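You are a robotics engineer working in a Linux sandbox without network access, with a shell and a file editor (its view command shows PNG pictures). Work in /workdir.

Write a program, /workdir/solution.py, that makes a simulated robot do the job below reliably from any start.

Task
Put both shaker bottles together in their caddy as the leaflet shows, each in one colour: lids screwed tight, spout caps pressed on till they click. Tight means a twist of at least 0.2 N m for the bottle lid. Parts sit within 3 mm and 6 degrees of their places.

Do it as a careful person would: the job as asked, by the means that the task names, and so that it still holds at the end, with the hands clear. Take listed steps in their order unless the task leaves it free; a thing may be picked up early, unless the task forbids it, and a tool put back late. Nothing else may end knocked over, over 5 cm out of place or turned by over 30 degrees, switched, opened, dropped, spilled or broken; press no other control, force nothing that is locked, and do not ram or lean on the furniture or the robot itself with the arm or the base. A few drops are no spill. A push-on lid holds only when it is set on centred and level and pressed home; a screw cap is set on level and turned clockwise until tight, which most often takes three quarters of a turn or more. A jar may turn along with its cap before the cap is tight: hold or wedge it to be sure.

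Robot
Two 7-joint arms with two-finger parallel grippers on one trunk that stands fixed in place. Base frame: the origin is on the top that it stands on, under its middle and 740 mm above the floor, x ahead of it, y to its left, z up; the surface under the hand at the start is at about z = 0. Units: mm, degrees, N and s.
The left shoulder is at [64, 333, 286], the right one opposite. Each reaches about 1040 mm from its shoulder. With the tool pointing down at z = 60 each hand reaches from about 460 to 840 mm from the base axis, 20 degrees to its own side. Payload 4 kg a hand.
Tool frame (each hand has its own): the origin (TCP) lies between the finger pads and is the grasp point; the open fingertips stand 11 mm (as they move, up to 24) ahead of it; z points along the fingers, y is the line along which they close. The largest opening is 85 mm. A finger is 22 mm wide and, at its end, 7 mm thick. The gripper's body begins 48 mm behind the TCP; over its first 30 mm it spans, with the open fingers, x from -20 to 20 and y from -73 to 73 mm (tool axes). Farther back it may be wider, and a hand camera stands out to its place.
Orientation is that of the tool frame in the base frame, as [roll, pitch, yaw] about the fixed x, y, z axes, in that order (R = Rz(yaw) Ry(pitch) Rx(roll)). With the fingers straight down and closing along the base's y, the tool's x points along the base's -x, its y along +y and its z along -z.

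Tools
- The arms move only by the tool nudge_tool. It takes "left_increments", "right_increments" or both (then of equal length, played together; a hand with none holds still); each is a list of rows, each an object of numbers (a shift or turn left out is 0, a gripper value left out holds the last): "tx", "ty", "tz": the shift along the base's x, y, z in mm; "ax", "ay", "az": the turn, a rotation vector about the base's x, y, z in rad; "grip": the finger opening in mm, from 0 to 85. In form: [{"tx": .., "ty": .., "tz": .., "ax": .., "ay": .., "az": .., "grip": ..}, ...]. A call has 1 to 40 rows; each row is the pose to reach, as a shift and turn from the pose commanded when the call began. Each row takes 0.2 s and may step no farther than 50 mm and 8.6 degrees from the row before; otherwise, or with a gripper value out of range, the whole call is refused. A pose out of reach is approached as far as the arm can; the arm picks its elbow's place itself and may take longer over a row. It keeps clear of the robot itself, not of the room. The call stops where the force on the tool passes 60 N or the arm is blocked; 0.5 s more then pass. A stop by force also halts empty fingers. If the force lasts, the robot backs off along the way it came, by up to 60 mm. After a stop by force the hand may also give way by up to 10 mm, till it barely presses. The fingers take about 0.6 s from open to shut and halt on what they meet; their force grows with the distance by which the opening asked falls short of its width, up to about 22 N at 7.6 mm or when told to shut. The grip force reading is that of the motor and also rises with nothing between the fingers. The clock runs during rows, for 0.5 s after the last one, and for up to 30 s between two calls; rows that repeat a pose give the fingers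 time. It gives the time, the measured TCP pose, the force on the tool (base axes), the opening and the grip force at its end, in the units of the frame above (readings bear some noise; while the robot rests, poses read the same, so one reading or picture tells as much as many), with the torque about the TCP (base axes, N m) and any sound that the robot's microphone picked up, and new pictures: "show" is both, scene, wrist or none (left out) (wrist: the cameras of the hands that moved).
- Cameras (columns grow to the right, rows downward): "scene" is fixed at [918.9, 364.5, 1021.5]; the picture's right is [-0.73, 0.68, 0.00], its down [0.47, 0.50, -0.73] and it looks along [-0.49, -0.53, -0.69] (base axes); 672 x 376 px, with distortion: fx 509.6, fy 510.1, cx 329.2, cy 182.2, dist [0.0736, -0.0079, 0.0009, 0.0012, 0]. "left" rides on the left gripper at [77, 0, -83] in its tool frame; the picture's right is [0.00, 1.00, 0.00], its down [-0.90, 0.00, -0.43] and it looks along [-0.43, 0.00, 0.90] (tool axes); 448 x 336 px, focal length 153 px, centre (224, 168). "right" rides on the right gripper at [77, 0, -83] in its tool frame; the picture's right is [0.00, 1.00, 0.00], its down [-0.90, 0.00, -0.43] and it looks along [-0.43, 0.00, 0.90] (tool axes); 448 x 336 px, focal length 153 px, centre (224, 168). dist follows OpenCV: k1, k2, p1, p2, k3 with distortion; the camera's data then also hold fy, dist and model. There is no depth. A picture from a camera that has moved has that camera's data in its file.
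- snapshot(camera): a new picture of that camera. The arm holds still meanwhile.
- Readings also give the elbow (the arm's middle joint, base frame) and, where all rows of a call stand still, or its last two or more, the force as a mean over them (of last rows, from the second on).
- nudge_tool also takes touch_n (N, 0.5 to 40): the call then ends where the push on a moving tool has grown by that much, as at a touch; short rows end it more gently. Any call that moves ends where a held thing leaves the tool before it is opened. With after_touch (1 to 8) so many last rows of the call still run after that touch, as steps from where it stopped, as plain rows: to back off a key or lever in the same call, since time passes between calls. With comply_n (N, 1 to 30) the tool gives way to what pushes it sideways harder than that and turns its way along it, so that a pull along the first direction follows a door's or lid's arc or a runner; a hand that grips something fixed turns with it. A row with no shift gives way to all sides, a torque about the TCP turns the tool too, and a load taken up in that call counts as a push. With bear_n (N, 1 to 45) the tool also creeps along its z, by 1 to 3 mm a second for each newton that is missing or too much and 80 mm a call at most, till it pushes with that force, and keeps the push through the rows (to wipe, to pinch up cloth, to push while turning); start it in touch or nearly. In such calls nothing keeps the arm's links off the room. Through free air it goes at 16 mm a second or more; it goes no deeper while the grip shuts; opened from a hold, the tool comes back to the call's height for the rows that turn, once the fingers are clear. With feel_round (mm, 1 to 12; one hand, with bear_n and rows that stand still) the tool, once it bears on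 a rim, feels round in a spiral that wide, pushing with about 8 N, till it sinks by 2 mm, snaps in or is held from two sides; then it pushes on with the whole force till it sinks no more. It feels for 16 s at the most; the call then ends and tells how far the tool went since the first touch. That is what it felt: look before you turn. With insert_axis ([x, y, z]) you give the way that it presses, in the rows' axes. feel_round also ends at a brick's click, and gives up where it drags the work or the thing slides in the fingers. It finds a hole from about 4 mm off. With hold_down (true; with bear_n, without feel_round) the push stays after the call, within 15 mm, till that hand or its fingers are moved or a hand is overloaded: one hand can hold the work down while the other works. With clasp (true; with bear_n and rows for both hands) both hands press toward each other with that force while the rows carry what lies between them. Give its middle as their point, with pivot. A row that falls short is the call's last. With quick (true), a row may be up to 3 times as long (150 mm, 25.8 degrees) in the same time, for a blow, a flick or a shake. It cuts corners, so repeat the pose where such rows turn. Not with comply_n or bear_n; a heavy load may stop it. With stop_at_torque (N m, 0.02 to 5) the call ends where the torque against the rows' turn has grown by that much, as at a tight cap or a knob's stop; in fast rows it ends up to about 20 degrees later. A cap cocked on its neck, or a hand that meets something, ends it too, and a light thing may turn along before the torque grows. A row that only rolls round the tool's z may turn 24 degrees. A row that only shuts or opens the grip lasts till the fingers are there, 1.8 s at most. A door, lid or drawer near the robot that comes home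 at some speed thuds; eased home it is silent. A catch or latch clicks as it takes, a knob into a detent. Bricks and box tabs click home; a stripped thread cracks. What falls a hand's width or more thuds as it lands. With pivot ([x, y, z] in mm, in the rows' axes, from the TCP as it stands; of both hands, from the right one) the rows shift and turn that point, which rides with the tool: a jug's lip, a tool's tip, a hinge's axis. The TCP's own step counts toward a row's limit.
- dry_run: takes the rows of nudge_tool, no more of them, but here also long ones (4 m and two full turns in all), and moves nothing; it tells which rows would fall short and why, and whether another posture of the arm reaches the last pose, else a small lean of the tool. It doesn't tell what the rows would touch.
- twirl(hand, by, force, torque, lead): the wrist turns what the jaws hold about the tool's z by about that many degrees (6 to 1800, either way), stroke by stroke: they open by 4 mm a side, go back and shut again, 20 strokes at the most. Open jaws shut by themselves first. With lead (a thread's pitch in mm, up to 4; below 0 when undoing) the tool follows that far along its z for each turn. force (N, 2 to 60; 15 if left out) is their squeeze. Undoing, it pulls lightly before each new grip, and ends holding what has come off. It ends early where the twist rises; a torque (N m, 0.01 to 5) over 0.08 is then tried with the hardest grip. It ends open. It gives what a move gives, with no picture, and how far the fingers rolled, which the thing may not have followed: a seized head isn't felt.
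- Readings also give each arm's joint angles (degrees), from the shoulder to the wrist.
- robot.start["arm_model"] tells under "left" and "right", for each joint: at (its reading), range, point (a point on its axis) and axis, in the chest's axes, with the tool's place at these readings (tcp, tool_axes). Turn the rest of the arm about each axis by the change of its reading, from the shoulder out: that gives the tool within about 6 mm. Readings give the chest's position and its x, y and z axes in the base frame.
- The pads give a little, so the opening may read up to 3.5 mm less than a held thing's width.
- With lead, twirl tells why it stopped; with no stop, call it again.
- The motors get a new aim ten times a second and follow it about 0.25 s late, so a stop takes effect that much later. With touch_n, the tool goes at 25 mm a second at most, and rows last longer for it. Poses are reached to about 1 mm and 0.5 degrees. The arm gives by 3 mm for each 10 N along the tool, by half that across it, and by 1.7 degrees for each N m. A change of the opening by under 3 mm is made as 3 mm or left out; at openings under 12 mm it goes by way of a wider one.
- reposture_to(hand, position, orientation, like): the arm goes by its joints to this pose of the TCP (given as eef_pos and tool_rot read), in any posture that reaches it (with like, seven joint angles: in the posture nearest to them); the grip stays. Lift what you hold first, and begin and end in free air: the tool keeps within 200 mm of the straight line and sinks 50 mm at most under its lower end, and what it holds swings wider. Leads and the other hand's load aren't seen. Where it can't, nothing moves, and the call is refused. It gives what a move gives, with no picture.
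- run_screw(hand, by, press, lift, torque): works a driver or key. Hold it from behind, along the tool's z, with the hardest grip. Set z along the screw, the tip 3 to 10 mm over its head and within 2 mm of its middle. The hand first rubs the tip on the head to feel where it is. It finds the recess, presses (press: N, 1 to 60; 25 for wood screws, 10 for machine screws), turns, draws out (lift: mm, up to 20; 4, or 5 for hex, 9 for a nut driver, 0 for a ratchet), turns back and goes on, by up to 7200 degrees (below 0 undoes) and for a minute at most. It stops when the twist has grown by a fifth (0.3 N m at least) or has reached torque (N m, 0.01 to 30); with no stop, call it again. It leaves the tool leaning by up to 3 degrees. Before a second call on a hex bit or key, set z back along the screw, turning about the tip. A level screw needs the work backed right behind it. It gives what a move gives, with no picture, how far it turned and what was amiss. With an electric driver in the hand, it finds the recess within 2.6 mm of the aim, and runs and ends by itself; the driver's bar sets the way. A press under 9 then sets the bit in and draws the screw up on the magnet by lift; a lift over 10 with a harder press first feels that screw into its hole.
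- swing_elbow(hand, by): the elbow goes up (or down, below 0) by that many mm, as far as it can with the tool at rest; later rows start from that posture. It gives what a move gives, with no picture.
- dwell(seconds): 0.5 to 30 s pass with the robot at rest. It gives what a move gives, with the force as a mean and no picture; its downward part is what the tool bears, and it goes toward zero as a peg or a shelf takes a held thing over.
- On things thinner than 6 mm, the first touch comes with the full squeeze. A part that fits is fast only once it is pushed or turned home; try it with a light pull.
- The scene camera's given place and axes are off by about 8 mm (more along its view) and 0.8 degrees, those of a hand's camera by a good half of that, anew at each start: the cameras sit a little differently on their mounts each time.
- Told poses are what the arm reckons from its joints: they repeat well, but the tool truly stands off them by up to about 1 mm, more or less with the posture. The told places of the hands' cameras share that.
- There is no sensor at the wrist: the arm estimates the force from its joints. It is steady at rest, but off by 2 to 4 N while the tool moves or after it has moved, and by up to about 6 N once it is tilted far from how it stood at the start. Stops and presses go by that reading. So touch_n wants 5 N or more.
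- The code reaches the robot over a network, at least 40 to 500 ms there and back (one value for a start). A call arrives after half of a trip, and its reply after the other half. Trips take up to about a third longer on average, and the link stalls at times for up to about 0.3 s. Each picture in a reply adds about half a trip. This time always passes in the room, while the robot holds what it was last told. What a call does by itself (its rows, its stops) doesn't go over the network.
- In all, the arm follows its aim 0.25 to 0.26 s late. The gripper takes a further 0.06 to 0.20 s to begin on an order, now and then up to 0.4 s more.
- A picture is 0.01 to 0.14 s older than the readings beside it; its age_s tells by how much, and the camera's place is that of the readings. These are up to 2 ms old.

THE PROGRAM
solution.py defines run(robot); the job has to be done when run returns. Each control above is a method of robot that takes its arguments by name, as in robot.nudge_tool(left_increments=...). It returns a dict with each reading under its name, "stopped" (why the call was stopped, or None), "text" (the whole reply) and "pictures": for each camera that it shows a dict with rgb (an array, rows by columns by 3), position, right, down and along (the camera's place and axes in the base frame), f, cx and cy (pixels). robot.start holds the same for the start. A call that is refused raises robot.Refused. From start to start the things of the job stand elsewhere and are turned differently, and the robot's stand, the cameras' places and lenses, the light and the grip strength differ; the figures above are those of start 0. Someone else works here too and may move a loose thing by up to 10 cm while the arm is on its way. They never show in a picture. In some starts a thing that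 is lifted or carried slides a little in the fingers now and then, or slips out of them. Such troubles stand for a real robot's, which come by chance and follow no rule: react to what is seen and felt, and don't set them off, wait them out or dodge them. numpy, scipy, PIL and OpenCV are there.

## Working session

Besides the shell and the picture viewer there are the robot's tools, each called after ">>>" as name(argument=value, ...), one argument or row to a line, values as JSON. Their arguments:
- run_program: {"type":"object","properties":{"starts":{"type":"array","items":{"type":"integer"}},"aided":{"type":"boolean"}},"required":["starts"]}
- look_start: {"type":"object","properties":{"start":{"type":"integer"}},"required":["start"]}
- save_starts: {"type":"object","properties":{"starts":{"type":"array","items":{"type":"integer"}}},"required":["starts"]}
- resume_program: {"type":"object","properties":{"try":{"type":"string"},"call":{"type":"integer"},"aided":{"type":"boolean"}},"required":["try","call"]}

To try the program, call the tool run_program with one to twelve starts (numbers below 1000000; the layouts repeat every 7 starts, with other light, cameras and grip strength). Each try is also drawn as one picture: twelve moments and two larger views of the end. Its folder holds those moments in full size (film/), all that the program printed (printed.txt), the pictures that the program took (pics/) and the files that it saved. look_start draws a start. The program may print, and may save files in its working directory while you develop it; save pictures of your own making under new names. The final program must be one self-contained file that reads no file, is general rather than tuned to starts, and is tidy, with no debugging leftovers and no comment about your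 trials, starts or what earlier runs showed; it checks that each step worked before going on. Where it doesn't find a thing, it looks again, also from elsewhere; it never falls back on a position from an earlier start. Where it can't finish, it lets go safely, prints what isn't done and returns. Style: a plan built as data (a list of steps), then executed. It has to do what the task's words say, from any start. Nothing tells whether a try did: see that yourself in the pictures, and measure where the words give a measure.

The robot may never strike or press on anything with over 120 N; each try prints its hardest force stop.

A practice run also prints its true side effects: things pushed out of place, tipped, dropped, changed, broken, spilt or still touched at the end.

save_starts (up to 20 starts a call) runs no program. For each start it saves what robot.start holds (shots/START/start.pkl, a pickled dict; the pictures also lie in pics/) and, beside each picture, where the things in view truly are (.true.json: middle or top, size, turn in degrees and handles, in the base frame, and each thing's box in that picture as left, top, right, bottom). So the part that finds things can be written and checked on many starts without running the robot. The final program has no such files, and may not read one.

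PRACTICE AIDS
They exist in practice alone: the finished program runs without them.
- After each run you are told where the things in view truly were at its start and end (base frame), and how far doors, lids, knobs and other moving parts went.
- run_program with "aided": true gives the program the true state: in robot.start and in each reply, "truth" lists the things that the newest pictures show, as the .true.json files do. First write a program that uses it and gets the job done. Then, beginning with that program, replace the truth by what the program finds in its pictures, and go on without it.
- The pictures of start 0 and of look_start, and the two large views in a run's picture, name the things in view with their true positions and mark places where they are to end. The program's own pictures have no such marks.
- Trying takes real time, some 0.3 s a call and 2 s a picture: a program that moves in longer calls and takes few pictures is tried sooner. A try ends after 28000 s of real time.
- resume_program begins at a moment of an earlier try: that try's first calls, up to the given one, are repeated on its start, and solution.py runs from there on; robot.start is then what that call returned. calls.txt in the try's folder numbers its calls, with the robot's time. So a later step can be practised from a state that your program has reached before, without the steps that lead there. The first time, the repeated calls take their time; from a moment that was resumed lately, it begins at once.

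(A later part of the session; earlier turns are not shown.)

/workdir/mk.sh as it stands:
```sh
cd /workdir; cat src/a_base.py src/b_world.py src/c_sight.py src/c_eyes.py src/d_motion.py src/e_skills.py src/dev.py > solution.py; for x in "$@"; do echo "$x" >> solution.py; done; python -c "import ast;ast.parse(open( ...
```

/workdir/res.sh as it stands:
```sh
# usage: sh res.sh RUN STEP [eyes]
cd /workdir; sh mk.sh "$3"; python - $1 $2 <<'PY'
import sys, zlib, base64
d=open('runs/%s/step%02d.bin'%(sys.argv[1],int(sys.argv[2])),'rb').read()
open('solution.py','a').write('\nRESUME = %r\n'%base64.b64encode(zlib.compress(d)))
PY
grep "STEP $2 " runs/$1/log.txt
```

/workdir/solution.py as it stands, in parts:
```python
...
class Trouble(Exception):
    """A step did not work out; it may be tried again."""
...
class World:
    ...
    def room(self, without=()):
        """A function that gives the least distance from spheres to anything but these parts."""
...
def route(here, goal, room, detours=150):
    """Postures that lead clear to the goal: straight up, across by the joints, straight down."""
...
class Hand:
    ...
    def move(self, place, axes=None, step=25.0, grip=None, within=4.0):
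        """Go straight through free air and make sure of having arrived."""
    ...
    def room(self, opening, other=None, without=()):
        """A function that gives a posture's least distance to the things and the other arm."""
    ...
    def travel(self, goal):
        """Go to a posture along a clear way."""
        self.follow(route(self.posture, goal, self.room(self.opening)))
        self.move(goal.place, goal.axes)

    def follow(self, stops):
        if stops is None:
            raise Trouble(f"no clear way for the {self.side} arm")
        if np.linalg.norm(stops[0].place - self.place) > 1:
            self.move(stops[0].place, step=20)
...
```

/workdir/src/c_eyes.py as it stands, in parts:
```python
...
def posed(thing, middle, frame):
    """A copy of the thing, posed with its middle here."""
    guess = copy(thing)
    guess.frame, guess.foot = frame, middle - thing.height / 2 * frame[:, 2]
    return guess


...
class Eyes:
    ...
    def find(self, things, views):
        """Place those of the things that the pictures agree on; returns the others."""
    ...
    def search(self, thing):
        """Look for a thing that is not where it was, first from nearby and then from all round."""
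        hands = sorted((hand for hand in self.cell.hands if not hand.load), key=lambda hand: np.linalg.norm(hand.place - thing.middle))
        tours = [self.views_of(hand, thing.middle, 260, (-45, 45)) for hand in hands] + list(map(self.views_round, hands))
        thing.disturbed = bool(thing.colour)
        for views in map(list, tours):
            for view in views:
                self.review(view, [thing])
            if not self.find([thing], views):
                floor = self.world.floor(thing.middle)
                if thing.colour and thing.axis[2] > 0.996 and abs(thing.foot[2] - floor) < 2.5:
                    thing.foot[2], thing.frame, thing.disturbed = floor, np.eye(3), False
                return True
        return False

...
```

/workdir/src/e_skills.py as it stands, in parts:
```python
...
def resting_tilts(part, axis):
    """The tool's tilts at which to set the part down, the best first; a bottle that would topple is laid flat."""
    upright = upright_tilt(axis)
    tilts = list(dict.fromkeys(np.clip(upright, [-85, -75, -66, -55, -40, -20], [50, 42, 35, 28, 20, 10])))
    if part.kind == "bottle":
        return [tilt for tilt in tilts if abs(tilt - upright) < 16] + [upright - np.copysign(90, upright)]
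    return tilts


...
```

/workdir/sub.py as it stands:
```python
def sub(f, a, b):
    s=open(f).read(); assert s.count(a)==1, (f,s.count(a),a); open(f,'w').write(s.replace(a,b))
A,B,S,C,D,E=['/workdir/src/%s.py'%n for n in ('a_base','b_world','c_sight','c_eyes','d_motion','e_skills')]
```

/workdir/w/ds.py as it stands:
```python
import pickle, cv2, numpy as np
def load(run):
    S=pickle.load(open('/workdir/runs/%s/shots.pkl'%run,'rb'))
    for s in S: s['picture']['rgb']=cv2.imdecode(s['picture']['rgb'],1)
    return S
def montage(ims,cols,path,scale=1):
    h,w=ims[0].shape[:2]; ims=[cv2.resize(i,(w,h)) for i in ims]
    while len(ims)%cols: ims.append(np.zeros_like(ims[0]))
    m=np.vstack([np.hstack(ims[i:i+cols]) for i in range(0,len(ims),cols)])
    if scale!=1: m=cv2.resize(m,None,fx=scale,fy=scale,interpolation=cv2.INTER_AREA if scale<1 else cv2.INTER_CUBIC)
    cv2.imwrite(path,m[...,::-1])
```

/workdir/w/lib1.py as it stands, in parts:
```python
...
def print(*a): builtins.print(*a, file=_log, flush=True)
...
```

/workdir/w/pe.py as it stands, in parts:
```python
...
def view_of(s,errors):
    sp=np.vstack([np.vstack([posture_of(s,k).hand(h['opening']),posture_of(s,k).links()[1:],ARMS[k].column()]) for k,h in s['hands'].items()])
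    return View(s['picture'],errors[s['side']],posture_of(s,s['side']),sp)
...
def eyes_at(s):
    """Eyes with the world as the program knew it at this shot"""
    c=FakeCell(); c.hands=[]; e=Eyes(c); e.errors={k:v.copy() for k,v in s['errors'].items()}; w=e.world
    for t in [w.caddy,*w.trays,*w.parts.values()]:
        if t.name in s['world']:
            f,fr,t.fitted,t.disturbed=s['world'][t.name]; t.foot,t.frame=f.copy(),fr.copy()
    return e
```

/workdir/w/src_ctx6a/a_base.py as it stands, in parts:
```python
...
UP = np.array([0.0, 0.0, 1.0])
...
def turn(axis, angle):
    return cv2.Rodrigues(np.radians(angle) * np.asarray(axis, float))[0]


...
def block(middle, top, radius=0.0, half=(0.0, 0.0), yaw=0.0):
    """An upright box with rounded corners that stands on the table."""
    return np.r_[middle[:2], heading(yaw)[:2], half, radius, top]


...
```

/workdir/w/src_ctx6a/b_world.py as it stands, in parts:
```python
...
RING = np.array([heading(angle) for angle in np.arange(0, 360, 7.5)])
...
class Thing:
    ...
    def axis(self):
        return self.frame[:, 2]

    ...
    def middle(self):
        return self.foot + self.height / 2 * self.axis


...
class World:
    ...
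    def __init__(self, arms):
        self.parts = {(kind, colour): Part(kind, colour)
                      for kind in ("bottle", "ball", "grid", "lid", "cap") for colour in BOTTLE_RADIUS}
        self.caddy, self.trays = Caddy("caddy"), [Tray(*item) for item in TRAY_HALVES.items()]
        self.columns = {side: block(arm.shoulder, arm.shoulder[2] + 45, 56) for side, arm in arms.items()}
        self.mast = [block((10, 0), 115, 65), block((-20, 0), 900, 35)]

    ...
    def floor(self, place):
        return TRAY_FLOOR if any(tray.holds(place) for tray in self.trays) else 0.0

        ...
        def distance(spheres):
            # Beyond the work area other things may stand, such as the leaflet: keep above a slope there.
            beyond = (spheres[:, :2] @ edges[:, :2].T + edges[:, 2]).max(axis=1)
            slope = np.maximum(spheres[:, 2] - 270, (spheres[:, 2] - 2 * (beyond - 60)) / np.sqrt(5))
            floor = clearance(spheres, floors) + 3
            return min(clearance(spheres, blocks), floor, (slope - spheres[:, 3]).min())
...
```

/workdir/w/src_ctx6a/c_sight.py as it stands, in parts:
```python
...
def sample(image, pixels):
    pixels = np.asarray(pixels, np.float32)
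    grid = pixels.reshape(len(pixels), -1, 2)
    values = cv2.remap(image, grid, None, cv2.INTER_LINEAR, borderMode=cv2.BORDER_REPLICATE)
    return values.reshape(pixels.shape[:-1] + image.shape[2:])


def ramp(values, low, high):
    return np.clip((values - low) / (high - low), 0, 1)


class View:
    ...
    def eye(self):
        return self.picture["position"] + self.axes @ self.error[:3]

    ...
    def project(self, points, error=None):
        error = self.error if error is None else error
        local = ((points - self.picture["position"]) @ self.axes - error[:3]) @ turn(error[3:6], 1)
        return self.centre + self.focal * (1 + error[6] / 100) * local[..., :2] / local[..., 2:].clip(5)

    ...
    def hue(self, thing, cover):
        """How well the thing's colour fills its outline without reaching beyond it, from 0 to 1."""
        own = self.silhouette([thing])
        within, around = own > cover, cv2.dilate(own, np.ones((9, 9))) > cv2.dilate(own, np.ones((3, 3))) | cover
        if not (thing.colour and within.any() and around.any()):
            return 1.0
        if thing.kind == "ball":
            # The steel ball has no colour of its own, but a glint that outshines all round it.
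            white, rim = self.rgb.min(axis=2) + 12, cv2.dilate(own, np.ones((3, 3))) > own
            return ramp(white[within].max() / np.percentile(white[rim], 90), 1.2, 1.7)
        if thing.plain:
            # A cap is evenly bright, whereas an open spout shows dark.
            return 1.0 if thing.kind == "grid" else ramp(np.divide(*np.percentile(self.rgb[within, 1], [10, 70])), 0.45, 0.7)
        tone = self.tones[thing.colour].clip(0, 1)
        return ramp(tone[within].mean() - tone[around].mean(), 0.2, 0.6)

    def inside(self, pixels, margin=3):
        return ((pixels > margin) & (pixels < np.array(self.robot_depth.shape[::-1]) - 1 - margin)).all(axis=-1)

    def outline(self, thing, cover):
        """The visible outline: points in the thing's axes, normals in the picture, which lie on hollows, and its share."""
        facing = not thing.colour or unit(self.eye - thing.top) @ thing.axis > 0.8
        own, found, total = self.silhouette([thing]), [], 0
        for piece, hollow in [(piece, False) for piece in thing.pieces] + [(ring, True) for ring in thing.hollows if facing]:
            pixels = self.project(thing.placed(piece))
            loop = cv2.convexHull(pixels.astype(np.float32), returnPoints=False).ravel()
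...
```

```bash
cd /workdir; grep -H "slipped\|left the tool" runs/*/log.txt runs/*/printed.txt | cut -c1-260; python - <<'EOF'
from sub import *
sub(B,"self.mast = [block((10, 0), 115, 65), block((-20, 0), 900, 35)]","self.mast = [block((10, 0), 115, 65), *(block((45 - top / 4, 0), top, 35) for top in range(250, 1000, 150))]")
sub(S,"""        tone = self.tones[thing.colour].clip(0, 1)
        return ramp(tone[within].mean() - tone[around].mean(), 0.2, 0.6)
""","""        tone = self.tones[thing.colour].clip(0, 1)
        return ramp(tone[within].mean() - tone[around].mean(), 0.2, 0.6) * self.way_up(thing)

    def way_up(self, part):
        \"\"\"A bottle or cap on end has the same outline either way up, but an open end is darker within than on its rim.\"\"\"
        if not (part.disturbed and part.kind in ("bottle", "cap") and abs(part.axis[2]) > 0.97):
            return 1.0
        rim, within = (sample(self.rgb[..., 1], self.project(part.middle + part.height / 2 * UP + share * part.radius * RING))
                       for share in (0.87, 0.6))
        closed = ramp(np.percentile(within, 20) / (np.median(rim) + 1), 0.87, 1.01)
        return 1 - 0.4 * abs(closed - (part.upright == (part.kind == "cap")))
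""")
sub(C,"""                floor = self.world.floor(thing.middle)
                if thing.colour and thing.axis[2] > 0.996 and abs(thing.foot[2] - floor) < 2.5:
                    thing.foot[2], thing.frame, thing.disturbed = floor, np.eye(3), False
                return True
""","""                middle = np.r_[thing.middle[:2], self.world.floor(thing.middle) + thing.height / 2]
                if thing.colour and abs(thing.axis[2]) > 0.996 and abs(thing.middle[2] - middle[2]) < 2.5:
                    plumb = posed(thing, middle, turn([1, 0, 0], 0 if thing.upright else 180))
                    thing.foot, thing.frame, thing.disturbed = plumb.foot, plumb.frame, False
                return True
""")
sub(E,"""the best first; a bottle that would topple is laid flat.""","""the best first; one that would topple is laid flat.""")
sub(E,"""    if part.kind == "bottle":
        return [tilt for tilt in tilts if abs(tilt - upright) < 16] + [upright - np.copysign(90, upright)]
""","""    if lean := {"bottle": 16, "cap": 35}.get(part.kind):
        return [tilt for tilt in tilts if abs(tilt - upright) < lean] + [upright - np.copysign(90, upright)]
""")
EOF
```

```text
runs/025_start31/log.txt: 307.4 #144    . nud r 17 [173.5, -641.4, 87.1] [  0. -30.] F [-1.1, 1.9, 17.7] w 0.0 q [-121   35  -31  130  -31   26  123] {'touch_n': 5} stopped in row 17 (right hand): the held thing left the tool; the commanded pose is now the mea
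runs/025_start31/log.txt: 307.4 #144 TROUBLE the teal bottle has slipped out of the fingers
runs/006_start0/printed.txt:  !! left stopped stopped in row 4 (left hand): the held thing left the tool; the commanded pose is now the measured one err 212.4
runs/006_start0/printed.txt:left t 99.2 [155.2, -51.7, 178.0] [179.9, -0.3, -75.9] F [2.0, 2.0, -0.7] T [-0.32, 0.14, -0.09] w 2.9 gf 2.5 q [87.0, 20.1, 14.8, 108.4, -6.6, 52.0, 6.9] stopped in row 4 (left hand): the held thing left the tool; the commanded pos
runs/007_start7/printed.txt:  !! right stopped stopped in row 4 (right hand): the held thing left the tool; the commanded pose is now the measured one err 438.4
runs/007_start7/printed.txt:right t 15.7 [180.2, -684.9, 216.2] [-179.9, 21.8, -71.2] F [0.8, -0.2, -0.9] T [-0.06, 0.23, -0.1] w 0.0 gf 23.2 q [-69.5, 30.1, 3.2, 87.6, -1.2, 84.2, 1.7] stopped in row 4 (right hand): the held thing left the tool; the commanded
runs/025_start31/printed.txt:Mishap: the teal bottle has slipped out of the fingers
```

```bash
cd /workdir; diff -r w/src_ctx6a src; cmp solution.py w/final_026.py && echo "solution.py is the 026 build"
```

```text
diff -r w/src_ctx6a/b_world.py src/b_world.py
173c173
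<         self.mast = [block((10, 0), 115, 65), block((-20, 0), 900, 35)]
---
>         self.mast = [block((10, 0), 115, 65), *(block((45 - top / 4, 0), top, 35) for top in range(250, 1000, 150))]
diff -r w/src_ctx6a/c_eyes.py src/c_eyes.py
227,229c227,230
<                 floor = self.world.floor(thing.middle)
<                 if thing.colour and thing.axis[2] > 0.996 and abs(thing.foot[2] - floor) < 2.5:
<                     thing.foot[2], thing.frame, thing.disturbed = floor, np.eye(3), False
---
>                 middle = np.r_[thing.middle[:2], self.world.floor(thing.middle) + thing.height / 2]
>                 if thing.colour and abs(thing.axis[2]) > 0.996 and abs(thing.middle[2] - middle[2]) < 2.5:
>                     plumb = posed(thing, middle, turn([1, 0, 0], 0 if thing.upright else 180))
>                     thing.foot, thing.frame, thing.disturbed = plumb.foot, plumb.frame, False
255,256c256,257
<         quality, share = self.match(view, guess, 4)
<         note("look", thing, round(quality, 2), round(share, 2), guess.foot - thing.foot)
---
>         quality, _ = self.match(view, guess, 4)
>         note("look", thing, round(quality, 2), round(_, 2), guess.foot - thing.foot)
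288,289c289,290
<         quality, share = self.match(self.view(hand), guess, 4, np.diag([1.5, 1.5, 4, 0, 0, 0])[:3])
<         note("height", round(quality, 2), round(share, 2), guess.foot.round(2).tolist())
---
>         quality, _ = self.match(self.view(hand), guess, 4, np.diag([1.5, 1.5, 4, 0, 0, 0])[:3])
>         note("height", round(quality, 2), round(_, 2), guess.foot.round(2).tolist())
diff -r w/src_ctx6a/c_sight.py src/c_sight.py
83c83,92
<         return ramp(tone[within].mean() - tone[around].mean(), 0.2, 0.6)
---
>         return ramp(tone[within].mean() - tone[around].mean(), 0.2, 0.6) * self.way_up(thing)
> 
>     def way_up(self, part):
>         """A bottle or cap on end has the same outline either way up, but an open end is darker within than on its rim."""
>         if not (part.disturbed and part.kind in ("bottle", "cap") and abs(part.axis[2]) > 0.97):
>             return 1.0
>         rim, within = (sample(self.rgb[..., 1], self.project(part.middle + part.height / 2 * UP + share * part.radius * RING))
>                        for share in (0.87, 0.6))
>         closed = ramp(np.percentile(within, 20) / (np.median(rim) + 1), 0.87, 1.01)
>         return 1 - 0.4 * abs(closed - (part.upright == (part.kind == "cap")))
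diff -r w/src_ctx6a/e_skills.py src/e_skills.py
127c127
<     """The tool's tilts at which to set the part down, the best first; a bottle that would topple is laid flat."""
---
>     """The tool's tilts at which to set the part down, the best first; one that would topple is laid flat."""
130,131c130,131
<     if part.kind == "bottle":
<         return [tilt for tilt in tilts if abs(tilt - upright) < 16] + [upright - np.copysign(90, upright)]
---
>     if lean := {"bottle": 16, "cap": 35}.get(part.kind):
>         return [tilt for tilt in tilts if abs(tilt - upright) < lean] + [upright - np.copysign(90, upright)]
159c159
< def stand_back(cell, hand, place, axes, distances):
---
> def stand_back(hand, place, axes, distances):
193c193
<         stand_back(cell, hand, put.place + (ENTRY_DEPTH[part.kind] + VIEW_HEIGHT) * UP, put.axes, (30, 15, 0))
---
>         stand_back(hand, put.place + (ENTRY_DEPTH[part.kind] + VIEW_HEIGHT) * UP, put.axes, (30, 15, 0))
208c208
<     stand_back(cell, hand, hand.place, hand.axes, (60, 40, 20, 0))
---
>     stand_back(hand, hand.place, hand.axes, (60, 40, 20, 0))
solution.py is the 026 build
```

```bash
cd /workdir/w; cat > u6.py <<'EOF'
from pe import *
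import collections, re
tot=collections.Counter()
for run in sys.argv[1:]:
    S=load(run); byc={s['call']:i for i,s in enumerate(S)}
    seen=collections.Counter()
    for l in open('../runs/%s/log.txt'%run):
        m=re.search(r'#(\d+) SEARCH True (\w+) (bottle|cap) err .* tilt (\d+)/([\d.]+)',l)
        if not m: continue
        call,col,kind,tt,was=int(m[1]),m[2],m[3],int(m[4]),float(m[5])
        seen[kind,col,tt]+=1
        if seen[kind,col,tt]>5: continue
        i=byc[call]; e=eyes_at(S[i-1]); views=[view_of(s,e.errors) for s in S[i-1:i+1]]
        p=e.world.parts[kind,col]; p.disturbed=True; p.fitted=False
        miss=e.find([p],views); now=np.degrees(np.arccos(np.clip(p.axis[2],-1,1)))
        tot[kind,tt,'was ok' if abs(was-tt)<10 else 'was bad','ok' if not miss and abs(now-tt)<10 else 'BAD']+=1
    print(run,dict(tot),flush=True)
EOF
(python u6.py 025_start30 025_start32 > o1.txt &  python u6.py 025_start31 025_start33 > o2.txt; wait); tail -1 o1.txt; tail -1 o2.txt
```

```text
025_start32 {('bottle', 90, 'was ok', 'ok'): 9, ('bottle', 0, 'was ok', 'ok'): 1, ('bottle', 0, 'was bad', 'ok'): 6, ('bottle', 180, 'was ok', 'ok'): 1, ('cap', 90, 'was ok', 'ok'): 1, ('cap', 0, 'was bad', 'ok'): 1, ('cap', 180, 'was ok', 'ok'): 5}
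025_start33 {('bottle', 90, 'was ok', 'ok'): 8, ('bottle', 0, 'was ok', 'ok'): 3, ('cap', 180, 'was ok', 'ok'): 5, ('bottle', 0, 'was bad', 'ok'): 5}
```

```bash
cd /workdir; tail -3 runs/025_start31/solution.py | cut -c1-600; python - <<'EOF'
from sub import *
sub(D,"""        self.follow(route(self.posture, goal, self.room(self.opening)))
        self.move(goal.place, goal.axes)

    def follow(self, stops):
        if stops is None:
            raise Trouble(f"no clear way for the {self.side} arm")
""","""        room = self.room(self.opening)
        if not (stops := route(self.posture, goal, room)):
            # The arm picks its elbow's place itself, and may have let it sink toward something.
            self.cell.call("swing_elbow", hand=self.side, by=150)
            if not (stops := route(self.posture, goal, room)):
                raise Trouble(f"no clear way for the {self.side} arm")
        self.follow(stops)
        self.move(goal.place, goal.axes)

    def follow(self, stops):
""")
EOF
sed -n '290,296p' runs/025_start30/calls.txt | cut -c1-200; sh res.sh 025_start30 2 "SPOIL={9:(30,-60)}; SKIP=('finish','ball','grid')"; tail -c 300 solution.py
```

```text
    finally:
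        dump()
SPOIL={1:(30,-40),2:(22,-30),5:(40,-66),7:(40,-50),8:(42,-75),9:(42,-48),10:(42,-72)}; SKIP=('finish','ball')
290 633.7 s nudge_tool
291 635.0 s nudge_tool
292 637.2 s nudge_tool
293 638.5 s nudge_tool
294 641.2 s nudge_tool
295 642.2 s nudge_tool
296 644.9 s nudge_tool
 377.9 #172 STEP 2 install teal bottle
 564.9 #255 STEP 2 install teal bottle
 641.2 #294 STEP 2 install teal bottle
 644.9 #296 STEP 2 install teal bottle
 650.1 #300 STEP 2 install teal bottle
 653.7 #304 STEP 2 install teal bottle
ifk/Wi4U5O7IqZttYN3IE5sgZOL1lxbaVRy1s+eia6x5+T5yY5btkyAxJHx2VND3kv9akO2c2e7ftcpb9an/xmZrv0zMLumNQh6Ymj05o1zfGpYM4/E4YnpBgf0jMrmcxhO608ZMiY8U8NSR+t/B3SIyEhvkfC2PSEHE0MT5vkeFqU0S613roYEK3CYouyOB0LND5Uycyf3jxr2lTFAtw1oqOju+TMGOb+L8pmBMM4YStwSdyNaB3x2CLbxugVExbszYlRVGBD4/9TsmJfzJ2aicoftfqlrLD/Ay/uIKQ='
```

```bash
cd /workdir; sed -i 's/SPOIL={9:(30,-60)}/SPOIL={9:(42,-48),10:(42,-72)}/' solution.py; grep -n "^SPOIL" solution.py
```

```text
1646:SPOIL={9:(42,-48),10:(42,-72)}; SKIP=('finish','ball','grid')
```

>>> resume_program(
  try="025_start30",
  call=292,
  aided=true,
)

```text
start 30: the program ran to its end; ended at 1664 s after 521 calls; force stops 0; side effects: none; picture: runs/027_start30/film.png
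truly, at the start (base frame, mm): bottle caddy middle [205.0, -377.0, 17.0], turned -94.0 degrees; shaker bottle middle [229.0, -118.0, 62.0], turned -90.0 degrees; mixing ball middle [119.0, -118.0, 18.0], turned -90.0 degrees; strainer grid middle [161.0, -660.0, 17.0], turned -96.0 degrees; shaker bottle middle [229.0, -28.0, 52.0], turned -90.0 degrees; mixing ball middle [119.0, -28.0, 18.0], turned -90.0 degrees; strainer grid middle [151.0, -750.0, 17.0], turned -96.0 degrees; bottle lid middle [235.0, -759.0, 22.0], turned -96.0 degrees; spout cap middle [76.0, -741.0, 12.0], turned -96.0 degrees; bottle lid middle [245.0, -670.0, 22.0], turned -96.0 degrees; spout cap middle [86.0, -652.0, 12.0], turned -96.0 degrees; shaker leaflet middle [479.0, -355.0, 133.0], turned -85.0 degrees; bottle tray middle [179.0, -73.0, 8.0], turned -90.0 degrees
truly, at the end (base frame, mm): bottle caddy middle [205.0, -377.0, 17.0], turned -94.0 degrees; shaker bottle middle [209.0, -328.0, 68.0], turned -28.0 degrees; mixing ball middle [119.0, -119.0, 18.0], turned -90.0 degrees; strainer grid middle [161.0, -660.0, 17.0], turned -96.0 degrees; shaker bottle middle [203.0, -427.0, 58.0], turned 124.0 degrees; mixing ball middle [118.0, -29.0, 18.0], turned -90.0 degrees; strainer grid middle [151.0, -750.0, 17.0], turned -96.0 degrees; bottle lid middle [209.0, -328.0, 138.0], turned -21.0 degrees; spout cap middle [209.0, -328.0, 155.0], turned -22.0 degrees; bottle lid middle [203.0, -427.0, 118.0], turned -67.0 degrees; spout cap middle [202.0, -427.0, 135.0], turned 60.0 degrees; napkin middle [351.0, 257.0, 18.0], its own corners [[315.0, 211.0, 1.0], [265.0, 279.0, 15.0], [380.0, 358.0, 1.0], [467.0, 148.0, 1.0]], 32% lying open; bottle lid tray middle [166.0,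 -706.0, 8.0], turned -96.0 degrees
Mishap: the yellow cap does not stand up
Mishap: the yellow cap does not stand up
Mishap: the right arm was stopped: stopped in row 39 (right hand): the arm was blocked (arm near the robot's body); the commanded pose is now the measured one
DONE
```

```bash
cd /workdir; head -14 runs/027_start30/log.txt | cut -c1-200; grep "SEARCH\|TROUBLE\|SPOIL\|STEP\|lower" runs/027_start30/log.txt | cut -c1-170
```

```text
 637.2 #172 STEP 1 install yellow bottle
 637.2 #172 STEP 2 install teal bottle
 639.5 #173    . swi r 0 [218.8, -92.3, 155.0] [-88. -55.] F [0.1, -0.5, -0.2] w 69.6 q [  86   48   21   93    8   91 -155]   ['right hand out of reach, approached as far as the arm can: row 1']
 641.7 #174    . nud r 7 [218.7, -92.6, 255.6] [-88. -55.] F [-0.9, -0.4, -1.7] w 69.6 q [  87   39   22   89   11  104 -152]   
 644.5 #175    . rep r 0 [346.2, -221.7, 255.9] [266. -36.] F [-0.3, 1.7, 0.7] w 69.6 q [  44   32   18   89    8   98 -114]   
 647.2 #176    . rep r 0 [380.2, -412.7, 270.8] [-86.  -4.] F [-0.7, 1.1, 0.1] w 69.6 q [  1  24  12  89   5  92 -76]   
 650.0 #177    . rep r 0 [290.6, -601.1, 298.9] [-84.   8.] F [0.7, 0.0, 0.6] w 69.6 q [-41  17   7  90   2  87 -37]   
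 652.8 #178    . rep r 0 [92.9, -708.6, 339.8] [-85.   0.] F [0.8, -0.5, 0.7] w 69.6 q [-82  10   3  90  -1  81   1]   
 653.8 #179    . nud r 2 [93.4, -708.4, 339.7] [-85.   0.] F [0.9, -0.5, 0.8] w 69.6 q [-82  10   3  90  -1  81   1]   
 655.1 #180    . nud l 2 [439.9, 329.7, 339.6] [ 0. -0.] F [-0.8, -1.0, 2.4] w 79.4 q [ 0  9  0 90  0 80  0]   
 656.4 #181    . nud l 3 [439.9, 329.7, 364.9] [ 0. -0.] F [-0.7, 2.2, -2.5] w 79.4 q [ 0  9  0 86  0 85  0]   
 658.7 #182    . rep l 0 [418.6, 77.6, 280.9] [-45.  -4.] F [0.7, -0.2, 0.0] w 79.4 q [31 17 -4 92 -1 68 11]   
 661.1 #183    . rep l 0 [229.2, -117.8, 197.3] [-90.  -8.] F [-0.7, 1.7, -0.4] w 79.4 q [66 24 -2 98 -3 51 24]   
 662.2 #184    . nud l 2 [229.4, -117.6, 197.1] [-90.  -8.] F [-0.8, 1.4, -0.4] w 79.4 q [66 24 -2 98 -3 51 24]   
 637.2 #172 STEP 1 install yellow bottle
 637.2 #172 STEP 2 install teal bottle
 689.2 #203 lower teal bottle [0. 0. 0.] short 0.1
 696.7 #209 STEP 7 install yellow lid
 729.8 #230 lower yellow lid [0. 0. 0.] short 0.0
 736.3 #236 STEP 8 install teal lid
 768.9 #256 lower teal lid [0. 0. 0.] short -0.2
 776.0 #262 STEP 9 install yellow cap
 776.0 #262 SPOIL yellow cap
 816.1 #280 SPOILT
 832.6 #287 SEARCH True yellow cap err [ 1.7 -2.4 -0.1] tilt 90/89.2 [217.8 -95.4  18.8] [0.49, -0.87, 0.01] True
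 895.7 #317 SEARCH True yellow cap err [-1.   0.2  0. ] tilt 180/180.0 [180.  -47.8  20. ] [0.0, -0.0, -1.0] False
 943.2 #340 SEARCH True yellow cap err [ 1.4  0.3 -0.1] tilt 90/89.7 [215.7 -77.3  18.9] [0.71, 0.7, 0.01] True
1011.5 #372 SEARCH True yellow cap err [ 1.6 -0.5  0. ] tilt 180/180.0 [219.6 -71.5  20. ] [0.0, -0.0, -1.0] False
1066.5 #397 SEARCH True yellow cap err [ 0.6 -1.4 -0.1] tilt 90/89.3 [212.7 -71.4  18.8] [0.49, -0.87, 0.01] True
1114.8 #421 TROUBLE the yellow cap does not stand up
1126.5 #425 STEP 9 install yellow cap
1139.0 #432 SEARCH True yellow cap err [-0.7 -0.3  0. ] tilt 180/180.0 [218.3 -72.3  20. ] [0.0, -0.0, -1.0] False
1206.0 #461 SEARCH True yellow cap err [ 1.4 -2.  -0.1] tilt 90/89.2 [216.3 -70.1  18.8] [0.51, -0.86, 0.01] True
1266.3 #490 SEARCH True yellow cap err [-0.7  0.2  0. ] tilt 180/180.0 [218.3 -72.8  20. ] [0.0, -0.0, -1.0] False
1332.2 #519 SEARCH True yellow cap err [ 0.6 -0.3 -0.1] tilt 90/90.3 [215.5 -68.4  19. ] [0.5, -0.86, -0.01] True
1393.1 #549 SEARCH True yellow cap err [-0.3 -0.1  0. ] tilt 180/180.0 [218.7 -73.1  20. ] [0.0, -0.0, -1.0] False
1427.8 #566 TROUBLE the yellow cap does not stand up
1449.2 #575 STEP 10 install teal cap
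1476.8 #592 lower teal cap [0. 0. 0.] short -0.0
1484.8 #598 STEP 9 install yellow cap
1498.6 #606 SEARCH True yellow cap err [ 0.8 -1.8 -0.1] tilt 90/89.2 [221.8 -69.8  18.8] [-0.0, -1.0, 0.01] True
1532.0 #625 SEARCH True yellow cap err [ 0.1 -0.8 -0.1] tilt 90/89.5 [220.9 -84.8  18.9] [0.02, 1.0, 0.01] True
1569.3 #641 TROUBLE the right arm was stopped: stopped in row 39 (right hand): the arm was blocked (arm near the robot's body); the commanded pose is now the measured one
1598.6 #655 STEP 9 install yellow cap
1611.0 #662 SEARCH True yellow cap err [-0.  -0.1  0. ] tilt 0/0.0 [219.  -74.1   4. ] [0.0, 0.0, 1.0] False
1651.4 #685 lower yellow cap [0. 0. 0.] short 0.1
1659.1 #691 STEP 11 withdraw
```

```bash
cd /workdir/w; cat > u7.py <<'EOF'
from pe import *
S=load('027_start30'); ims=[]
for s in S:
    for t in s['truth'] or []:
        if t['name']=='spout cap' and t.get('tilt')==90 and t['centre'][2]<25:
            if not ims: print(t)
            v=view_of(s,s['errors']); c=np.array(t['centre'],float); d=v.distance(c); p=v.project(c[None])[0].astype(int); R=int(153*30/d)+3
            if not v.inside(p[None]).all() or d>450: continue
            im=np.pad(s['picture']['rgb'],((200,200),(200,200),(0,0)))[p[1]+200-R:p[1]+200+R,p[0]+200-R:p[0]+200+R]
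            im=cv2.resize(im,(150,150),interpolation=cv2.INTER_CUBIC); cv2.putText(im,'%d d%d'%(s['call'],d),(2,12),0,.45,(255,255,255)); ims.append(im)
montage(ims[:32],8,'a.png')
EOF
python u7.py; sed -n '/1532.0 #625 SEARCH/,/1611.0 #662 SEARCH/p' ../runs/027_start30/log.txt | cut -c1-210
```

```text
{'name': 'spout cap', 'centre': [220.0, -100.0, 19.0], 'size': [30.0, 30.0, 16.0], 'yaw': -150.0, 'tilt': 90, 'foot_top_z': [3.0, 36.0]}
1532.0 #625 SEARCH True yellow cap err [ 0.1 -0.8 -0.1] tilt 90/89.5 [220.9 -84.8  18.9] [0.02, 1.0, 0.01] True
1535.0 #626    . rep l 0 [388.6, 98.3, 300.8] [-11.   0.] F [-1.6, 0.6, -0.1] w 51.4 q [ 35  14   0  92   0  75 -24]   
1537.4 #627    . rep l 0 [439.8, 330.0, 340.1] [-0. -0.] F [-2.4, -1.3, -2.5] w 51.4 q [ 3  9  3 90  0 80  1]   
1538.4 #628    . nud l 2 [440.4, 329.5, 340.0] [-0.  0.] F [-1.1, -0.5, -1.9] w 51.4 q [ 2 10  3 90 -1 81  1]   
1539.9 #629    . nud r 2 [93.7, -708.5, 340.1] [-85.   0.] F [-0.6, -1.5, 1.5] w 52.1 q [-82  10   4  90   0  81   1]   
1543.2 #630    . rep r 0 [345.9, -540.6, 297.5] [-26.  15.] F [-1.9, -3.2, 0.3] w 52.1 q [-31  18   2  89   4  88   6]   
1546.2 #631    . rep r 0 [383.6, -266.3, 267.9] [31. 29.] F [-1.3, -0.9, 0.7] w 52.1 q [19 26  0 88  9 94 10]   
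1549.3 #632    . rep r 0 [220.8, -67.9, 249.9] [89. 44.] F [-1.0, 0.0, 1.2] w 52.1 q [ 70  34  -2  87  13 101  15]   
1551.3 #633    . nud r 7 [221.8, -68.0, 123.8] [89. 44.] F [-0.1, -0.5, 1.4] w 52.1 q [69 45 -2 94 14 84 11]   
1551.3 #634 look yellow cap 0.93 1.0 [1.1 1.1 0.3]
1551.3 #634 doubt ball for the teal bottle 0.14 0.8
1551.3 #634 found ball for the teal bottle 0.51 [119.5 -28.3   4. ] [0. 0. 1.]
1551.3 #634 LOOK True yellow cap err [0.7 0.4 0.2] tilt 90/89.5 
1553.5 #635    . nud r 6 [222.3, -66.6, 70.3] [89. 44.] F [-0.8, -0.4, 2.8] w 52.1 q [70 51 -1 94 13 78 10]   
1553.5 #636 look yellow cap 0.86 1.0 [-0.5 -1.1 -0.3]
1553.5 #636 LOOK True yellow cap err [ 0.6 -0.7 -0.1] tilt 90/89.5 
1554.9 #637    . nud r 2 [221.6, -67.2, 69.6] [89. 44.] F [-0.9, 0.4, 1.7] w 52.1 q [70 51 -1 94 13 78 10]   
1558.1 #638    . nud r 13 [222.3, -67.6, 30.8] [89. 44.] F [-2.3, -0.5, 1.0] w 52.1 q [70 56 -1 94 14 74  9] {'touch_n': 6}  
1559.6 #639    . nud r 2 [222.3, -67.5, 31.0] [89. 44.] F [-2.3, -0.5, 0.9] w 30.1 q [70 56 -1 94 14 74  9]   
1560.9 #640    . nud r 3 [222.1, -67.7, 56.4] [89. 44.] F [-1.1, -0.2, 0.1] w 30.1 q [70 53 -1 94 14 76  9]   
1569.3 #641    . nud r 40 [214.3, -64.8, 85.9] [-48. -44.] F [-0.3, 0.0, 1.9] w 30.1 q [ 104   51   34  103    3   67 -116]  stopped in row 39 (right hand): the arm was blocked (arm near the robot's body); the 
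1569.3 #641 TROUBLE the right arm was stopped: stopped in row 39 (right hand): the arm was blocked (arm near the robot's body); the commanded pose is now the measured one
1571.2 #642    . swi r 0 [214.3, -64.5, 85.9] [-48. -44.] F [-1.7, -1.1, 1.2] w 30.1 q [  85   47    4  102   21   71 -137]   ['right hand out of reach, approached as far as the arm can: row 1', 'stops so far: 
1572.5 #643    . nud r 3 [214.3, -65.1, 111.2] [-48. -44.] F [-1.0, 0.0, 0.5] w 30.1 q [  85   44    4  102   21   74 -136]   ['stops so far: 1']
1574.8 #644    . nud r 8 [216.0, -60.2, 64.7] [-78. -46.] F [-1.0, 0.9, 2.3] w 30.1 q [  86   52   13   96   10   74 -158]   ['stops so far: 1']
1575.8 #645    . nud r 2 [216.5, -61.4, 65.0] [-78. -46.] F [-1.1, 0.4, 2.3] w 30.1 q [  85   52   13   97   10   73 -158]   ['stops so far: 1']
1579.4 #646    . nud r 17 [216.1, -61.8, 28.4] [-78. -45.] F [-0.7, 0.4, 3.0] w 30.1 q [  85   56   12   97   10   69 -159] {'touch_n': 5} stopped in row 15 (right hand): the force on the tool changed by as muc
1580.6 #647    . nud r 5 [216.1, -61.7, 28.3] [-78. -45.] F [-0.6, 0.3, 2.3] w 29.7 q [  85   56   12   97   10   69 -159] {'touch_n': 5} stopped in row 3 (right hand): the force on the tool changed by as much 
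1581.8 #648    . nud r 2 [216.1, -61.8, 28.3] [-78. -45.] F [-0.5, 0.1, 1.7] w 42.3 q [  85   56   12   97   10   69 -159]   ['stops so far: 1']
1584.1 #649    . nud r 8 [216.3, -61.9, 88.5] [-78. -45.] F [-0.2, -0.3, 0.2] w 42.3 q [  85   49   13   97   11   76 -157]   ['stops so far: 1']
1586.4 #650    . nud r 8 [216.0, -61.0, 213.8] [-78. -45.] F [-0.8, -0.2, 0.4] w 42.3 q [  87   36   15   92   13   92 -153]   ['stops so far: 1']
1589.2 #651    . rep r 0 [359.2, -196.5, 231.5] [-85. -29.] F [-1.3, 0.9, 0.9] w 42.3 q [  44   30   11   92   10   89 -115]   ['stops so far: 1']
1592.0 #652    . rep r 0 [399.7, -401.1, 259.5] [-82.  -4.] F [-1.5, -0.7, 1.9] w 42.3 q [  0  23   7  91   6  86 -76]   ['stops so far: 1']
1594.8 #653    . rep r 0 [303.2, -602.6, 295.2] [-83.   6.] F [-0.9, -0.5, 0.9] w 42.3 q [-41  16   5  90   3  84 -38]   ['stops so far: 1']
1597.6 #654    . rep r 0 [93.2, -708.5, 340.4] [-85.   0.] F [0.1, 0.2, 1.5] w 42.3 q [-82  10   4  90   0  81   1]   ['stops so far: 1']
1598.6 #655    . nud r 2 [93.5, -708.5, 340.0] [-85.   0.] F [0.1, 0.1, 1.5] w 42.3 q [-82  10   4  90   0  81   1]   ['stops so far: 1']
1598.6 #655 STEP 9 install yellow cap
1600.9 #656    . rep l 0 [395.2, 111.9, 300.5] [-57.  -0.] F [-1.8, 1.1, 0.2] w 51.4 q [35 13  3 93  0 74 24]   ['stops so far: 1']
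1603.0 #657    . rep l 0 [228.1, -50.1, 260.0] [246.  -0.] F [-0.1, 0.9, 0.7] w 51.4 q [64 17 -2 95  1 68 47]   ['stops so far: 1']
1604.1 #658    . nud l 2 [228.5, -49.9, 260.1] [247.  -0.] F [-0.6, 0.8, 0.2] w 51.4 q [64 17 -2 95  1 68 47]   ['stops so far: 1']
1610.0 #660    . rep l 0 [195.6, -62.6, 259.7] [-24.  -0.] F [-0.1, 2.3, 0.0] w 51.4 q [ 70  17  -1  95   0  68 -47]   ['stops so far: 1']
1611.0 #661    . nud l 2 [195.7, -62.6, 259.7] [-24.  -0.] F [-0.2, 2.5, 0.0] w 51.4 q [ 70  17  -1  95   0  68 -47]   ['stops so far: 1']
1611.0 #662 found yellow cap 0.81 [219.  -74.1   3.9] [-0. -0.  1.]
1611.0 #662 SEARCH True yellow cap err [-0.  -0.1  0. ] tilt 0/0.0 [219.  -74.1   4. ] [0.0, 0.0, 1.0] False
```

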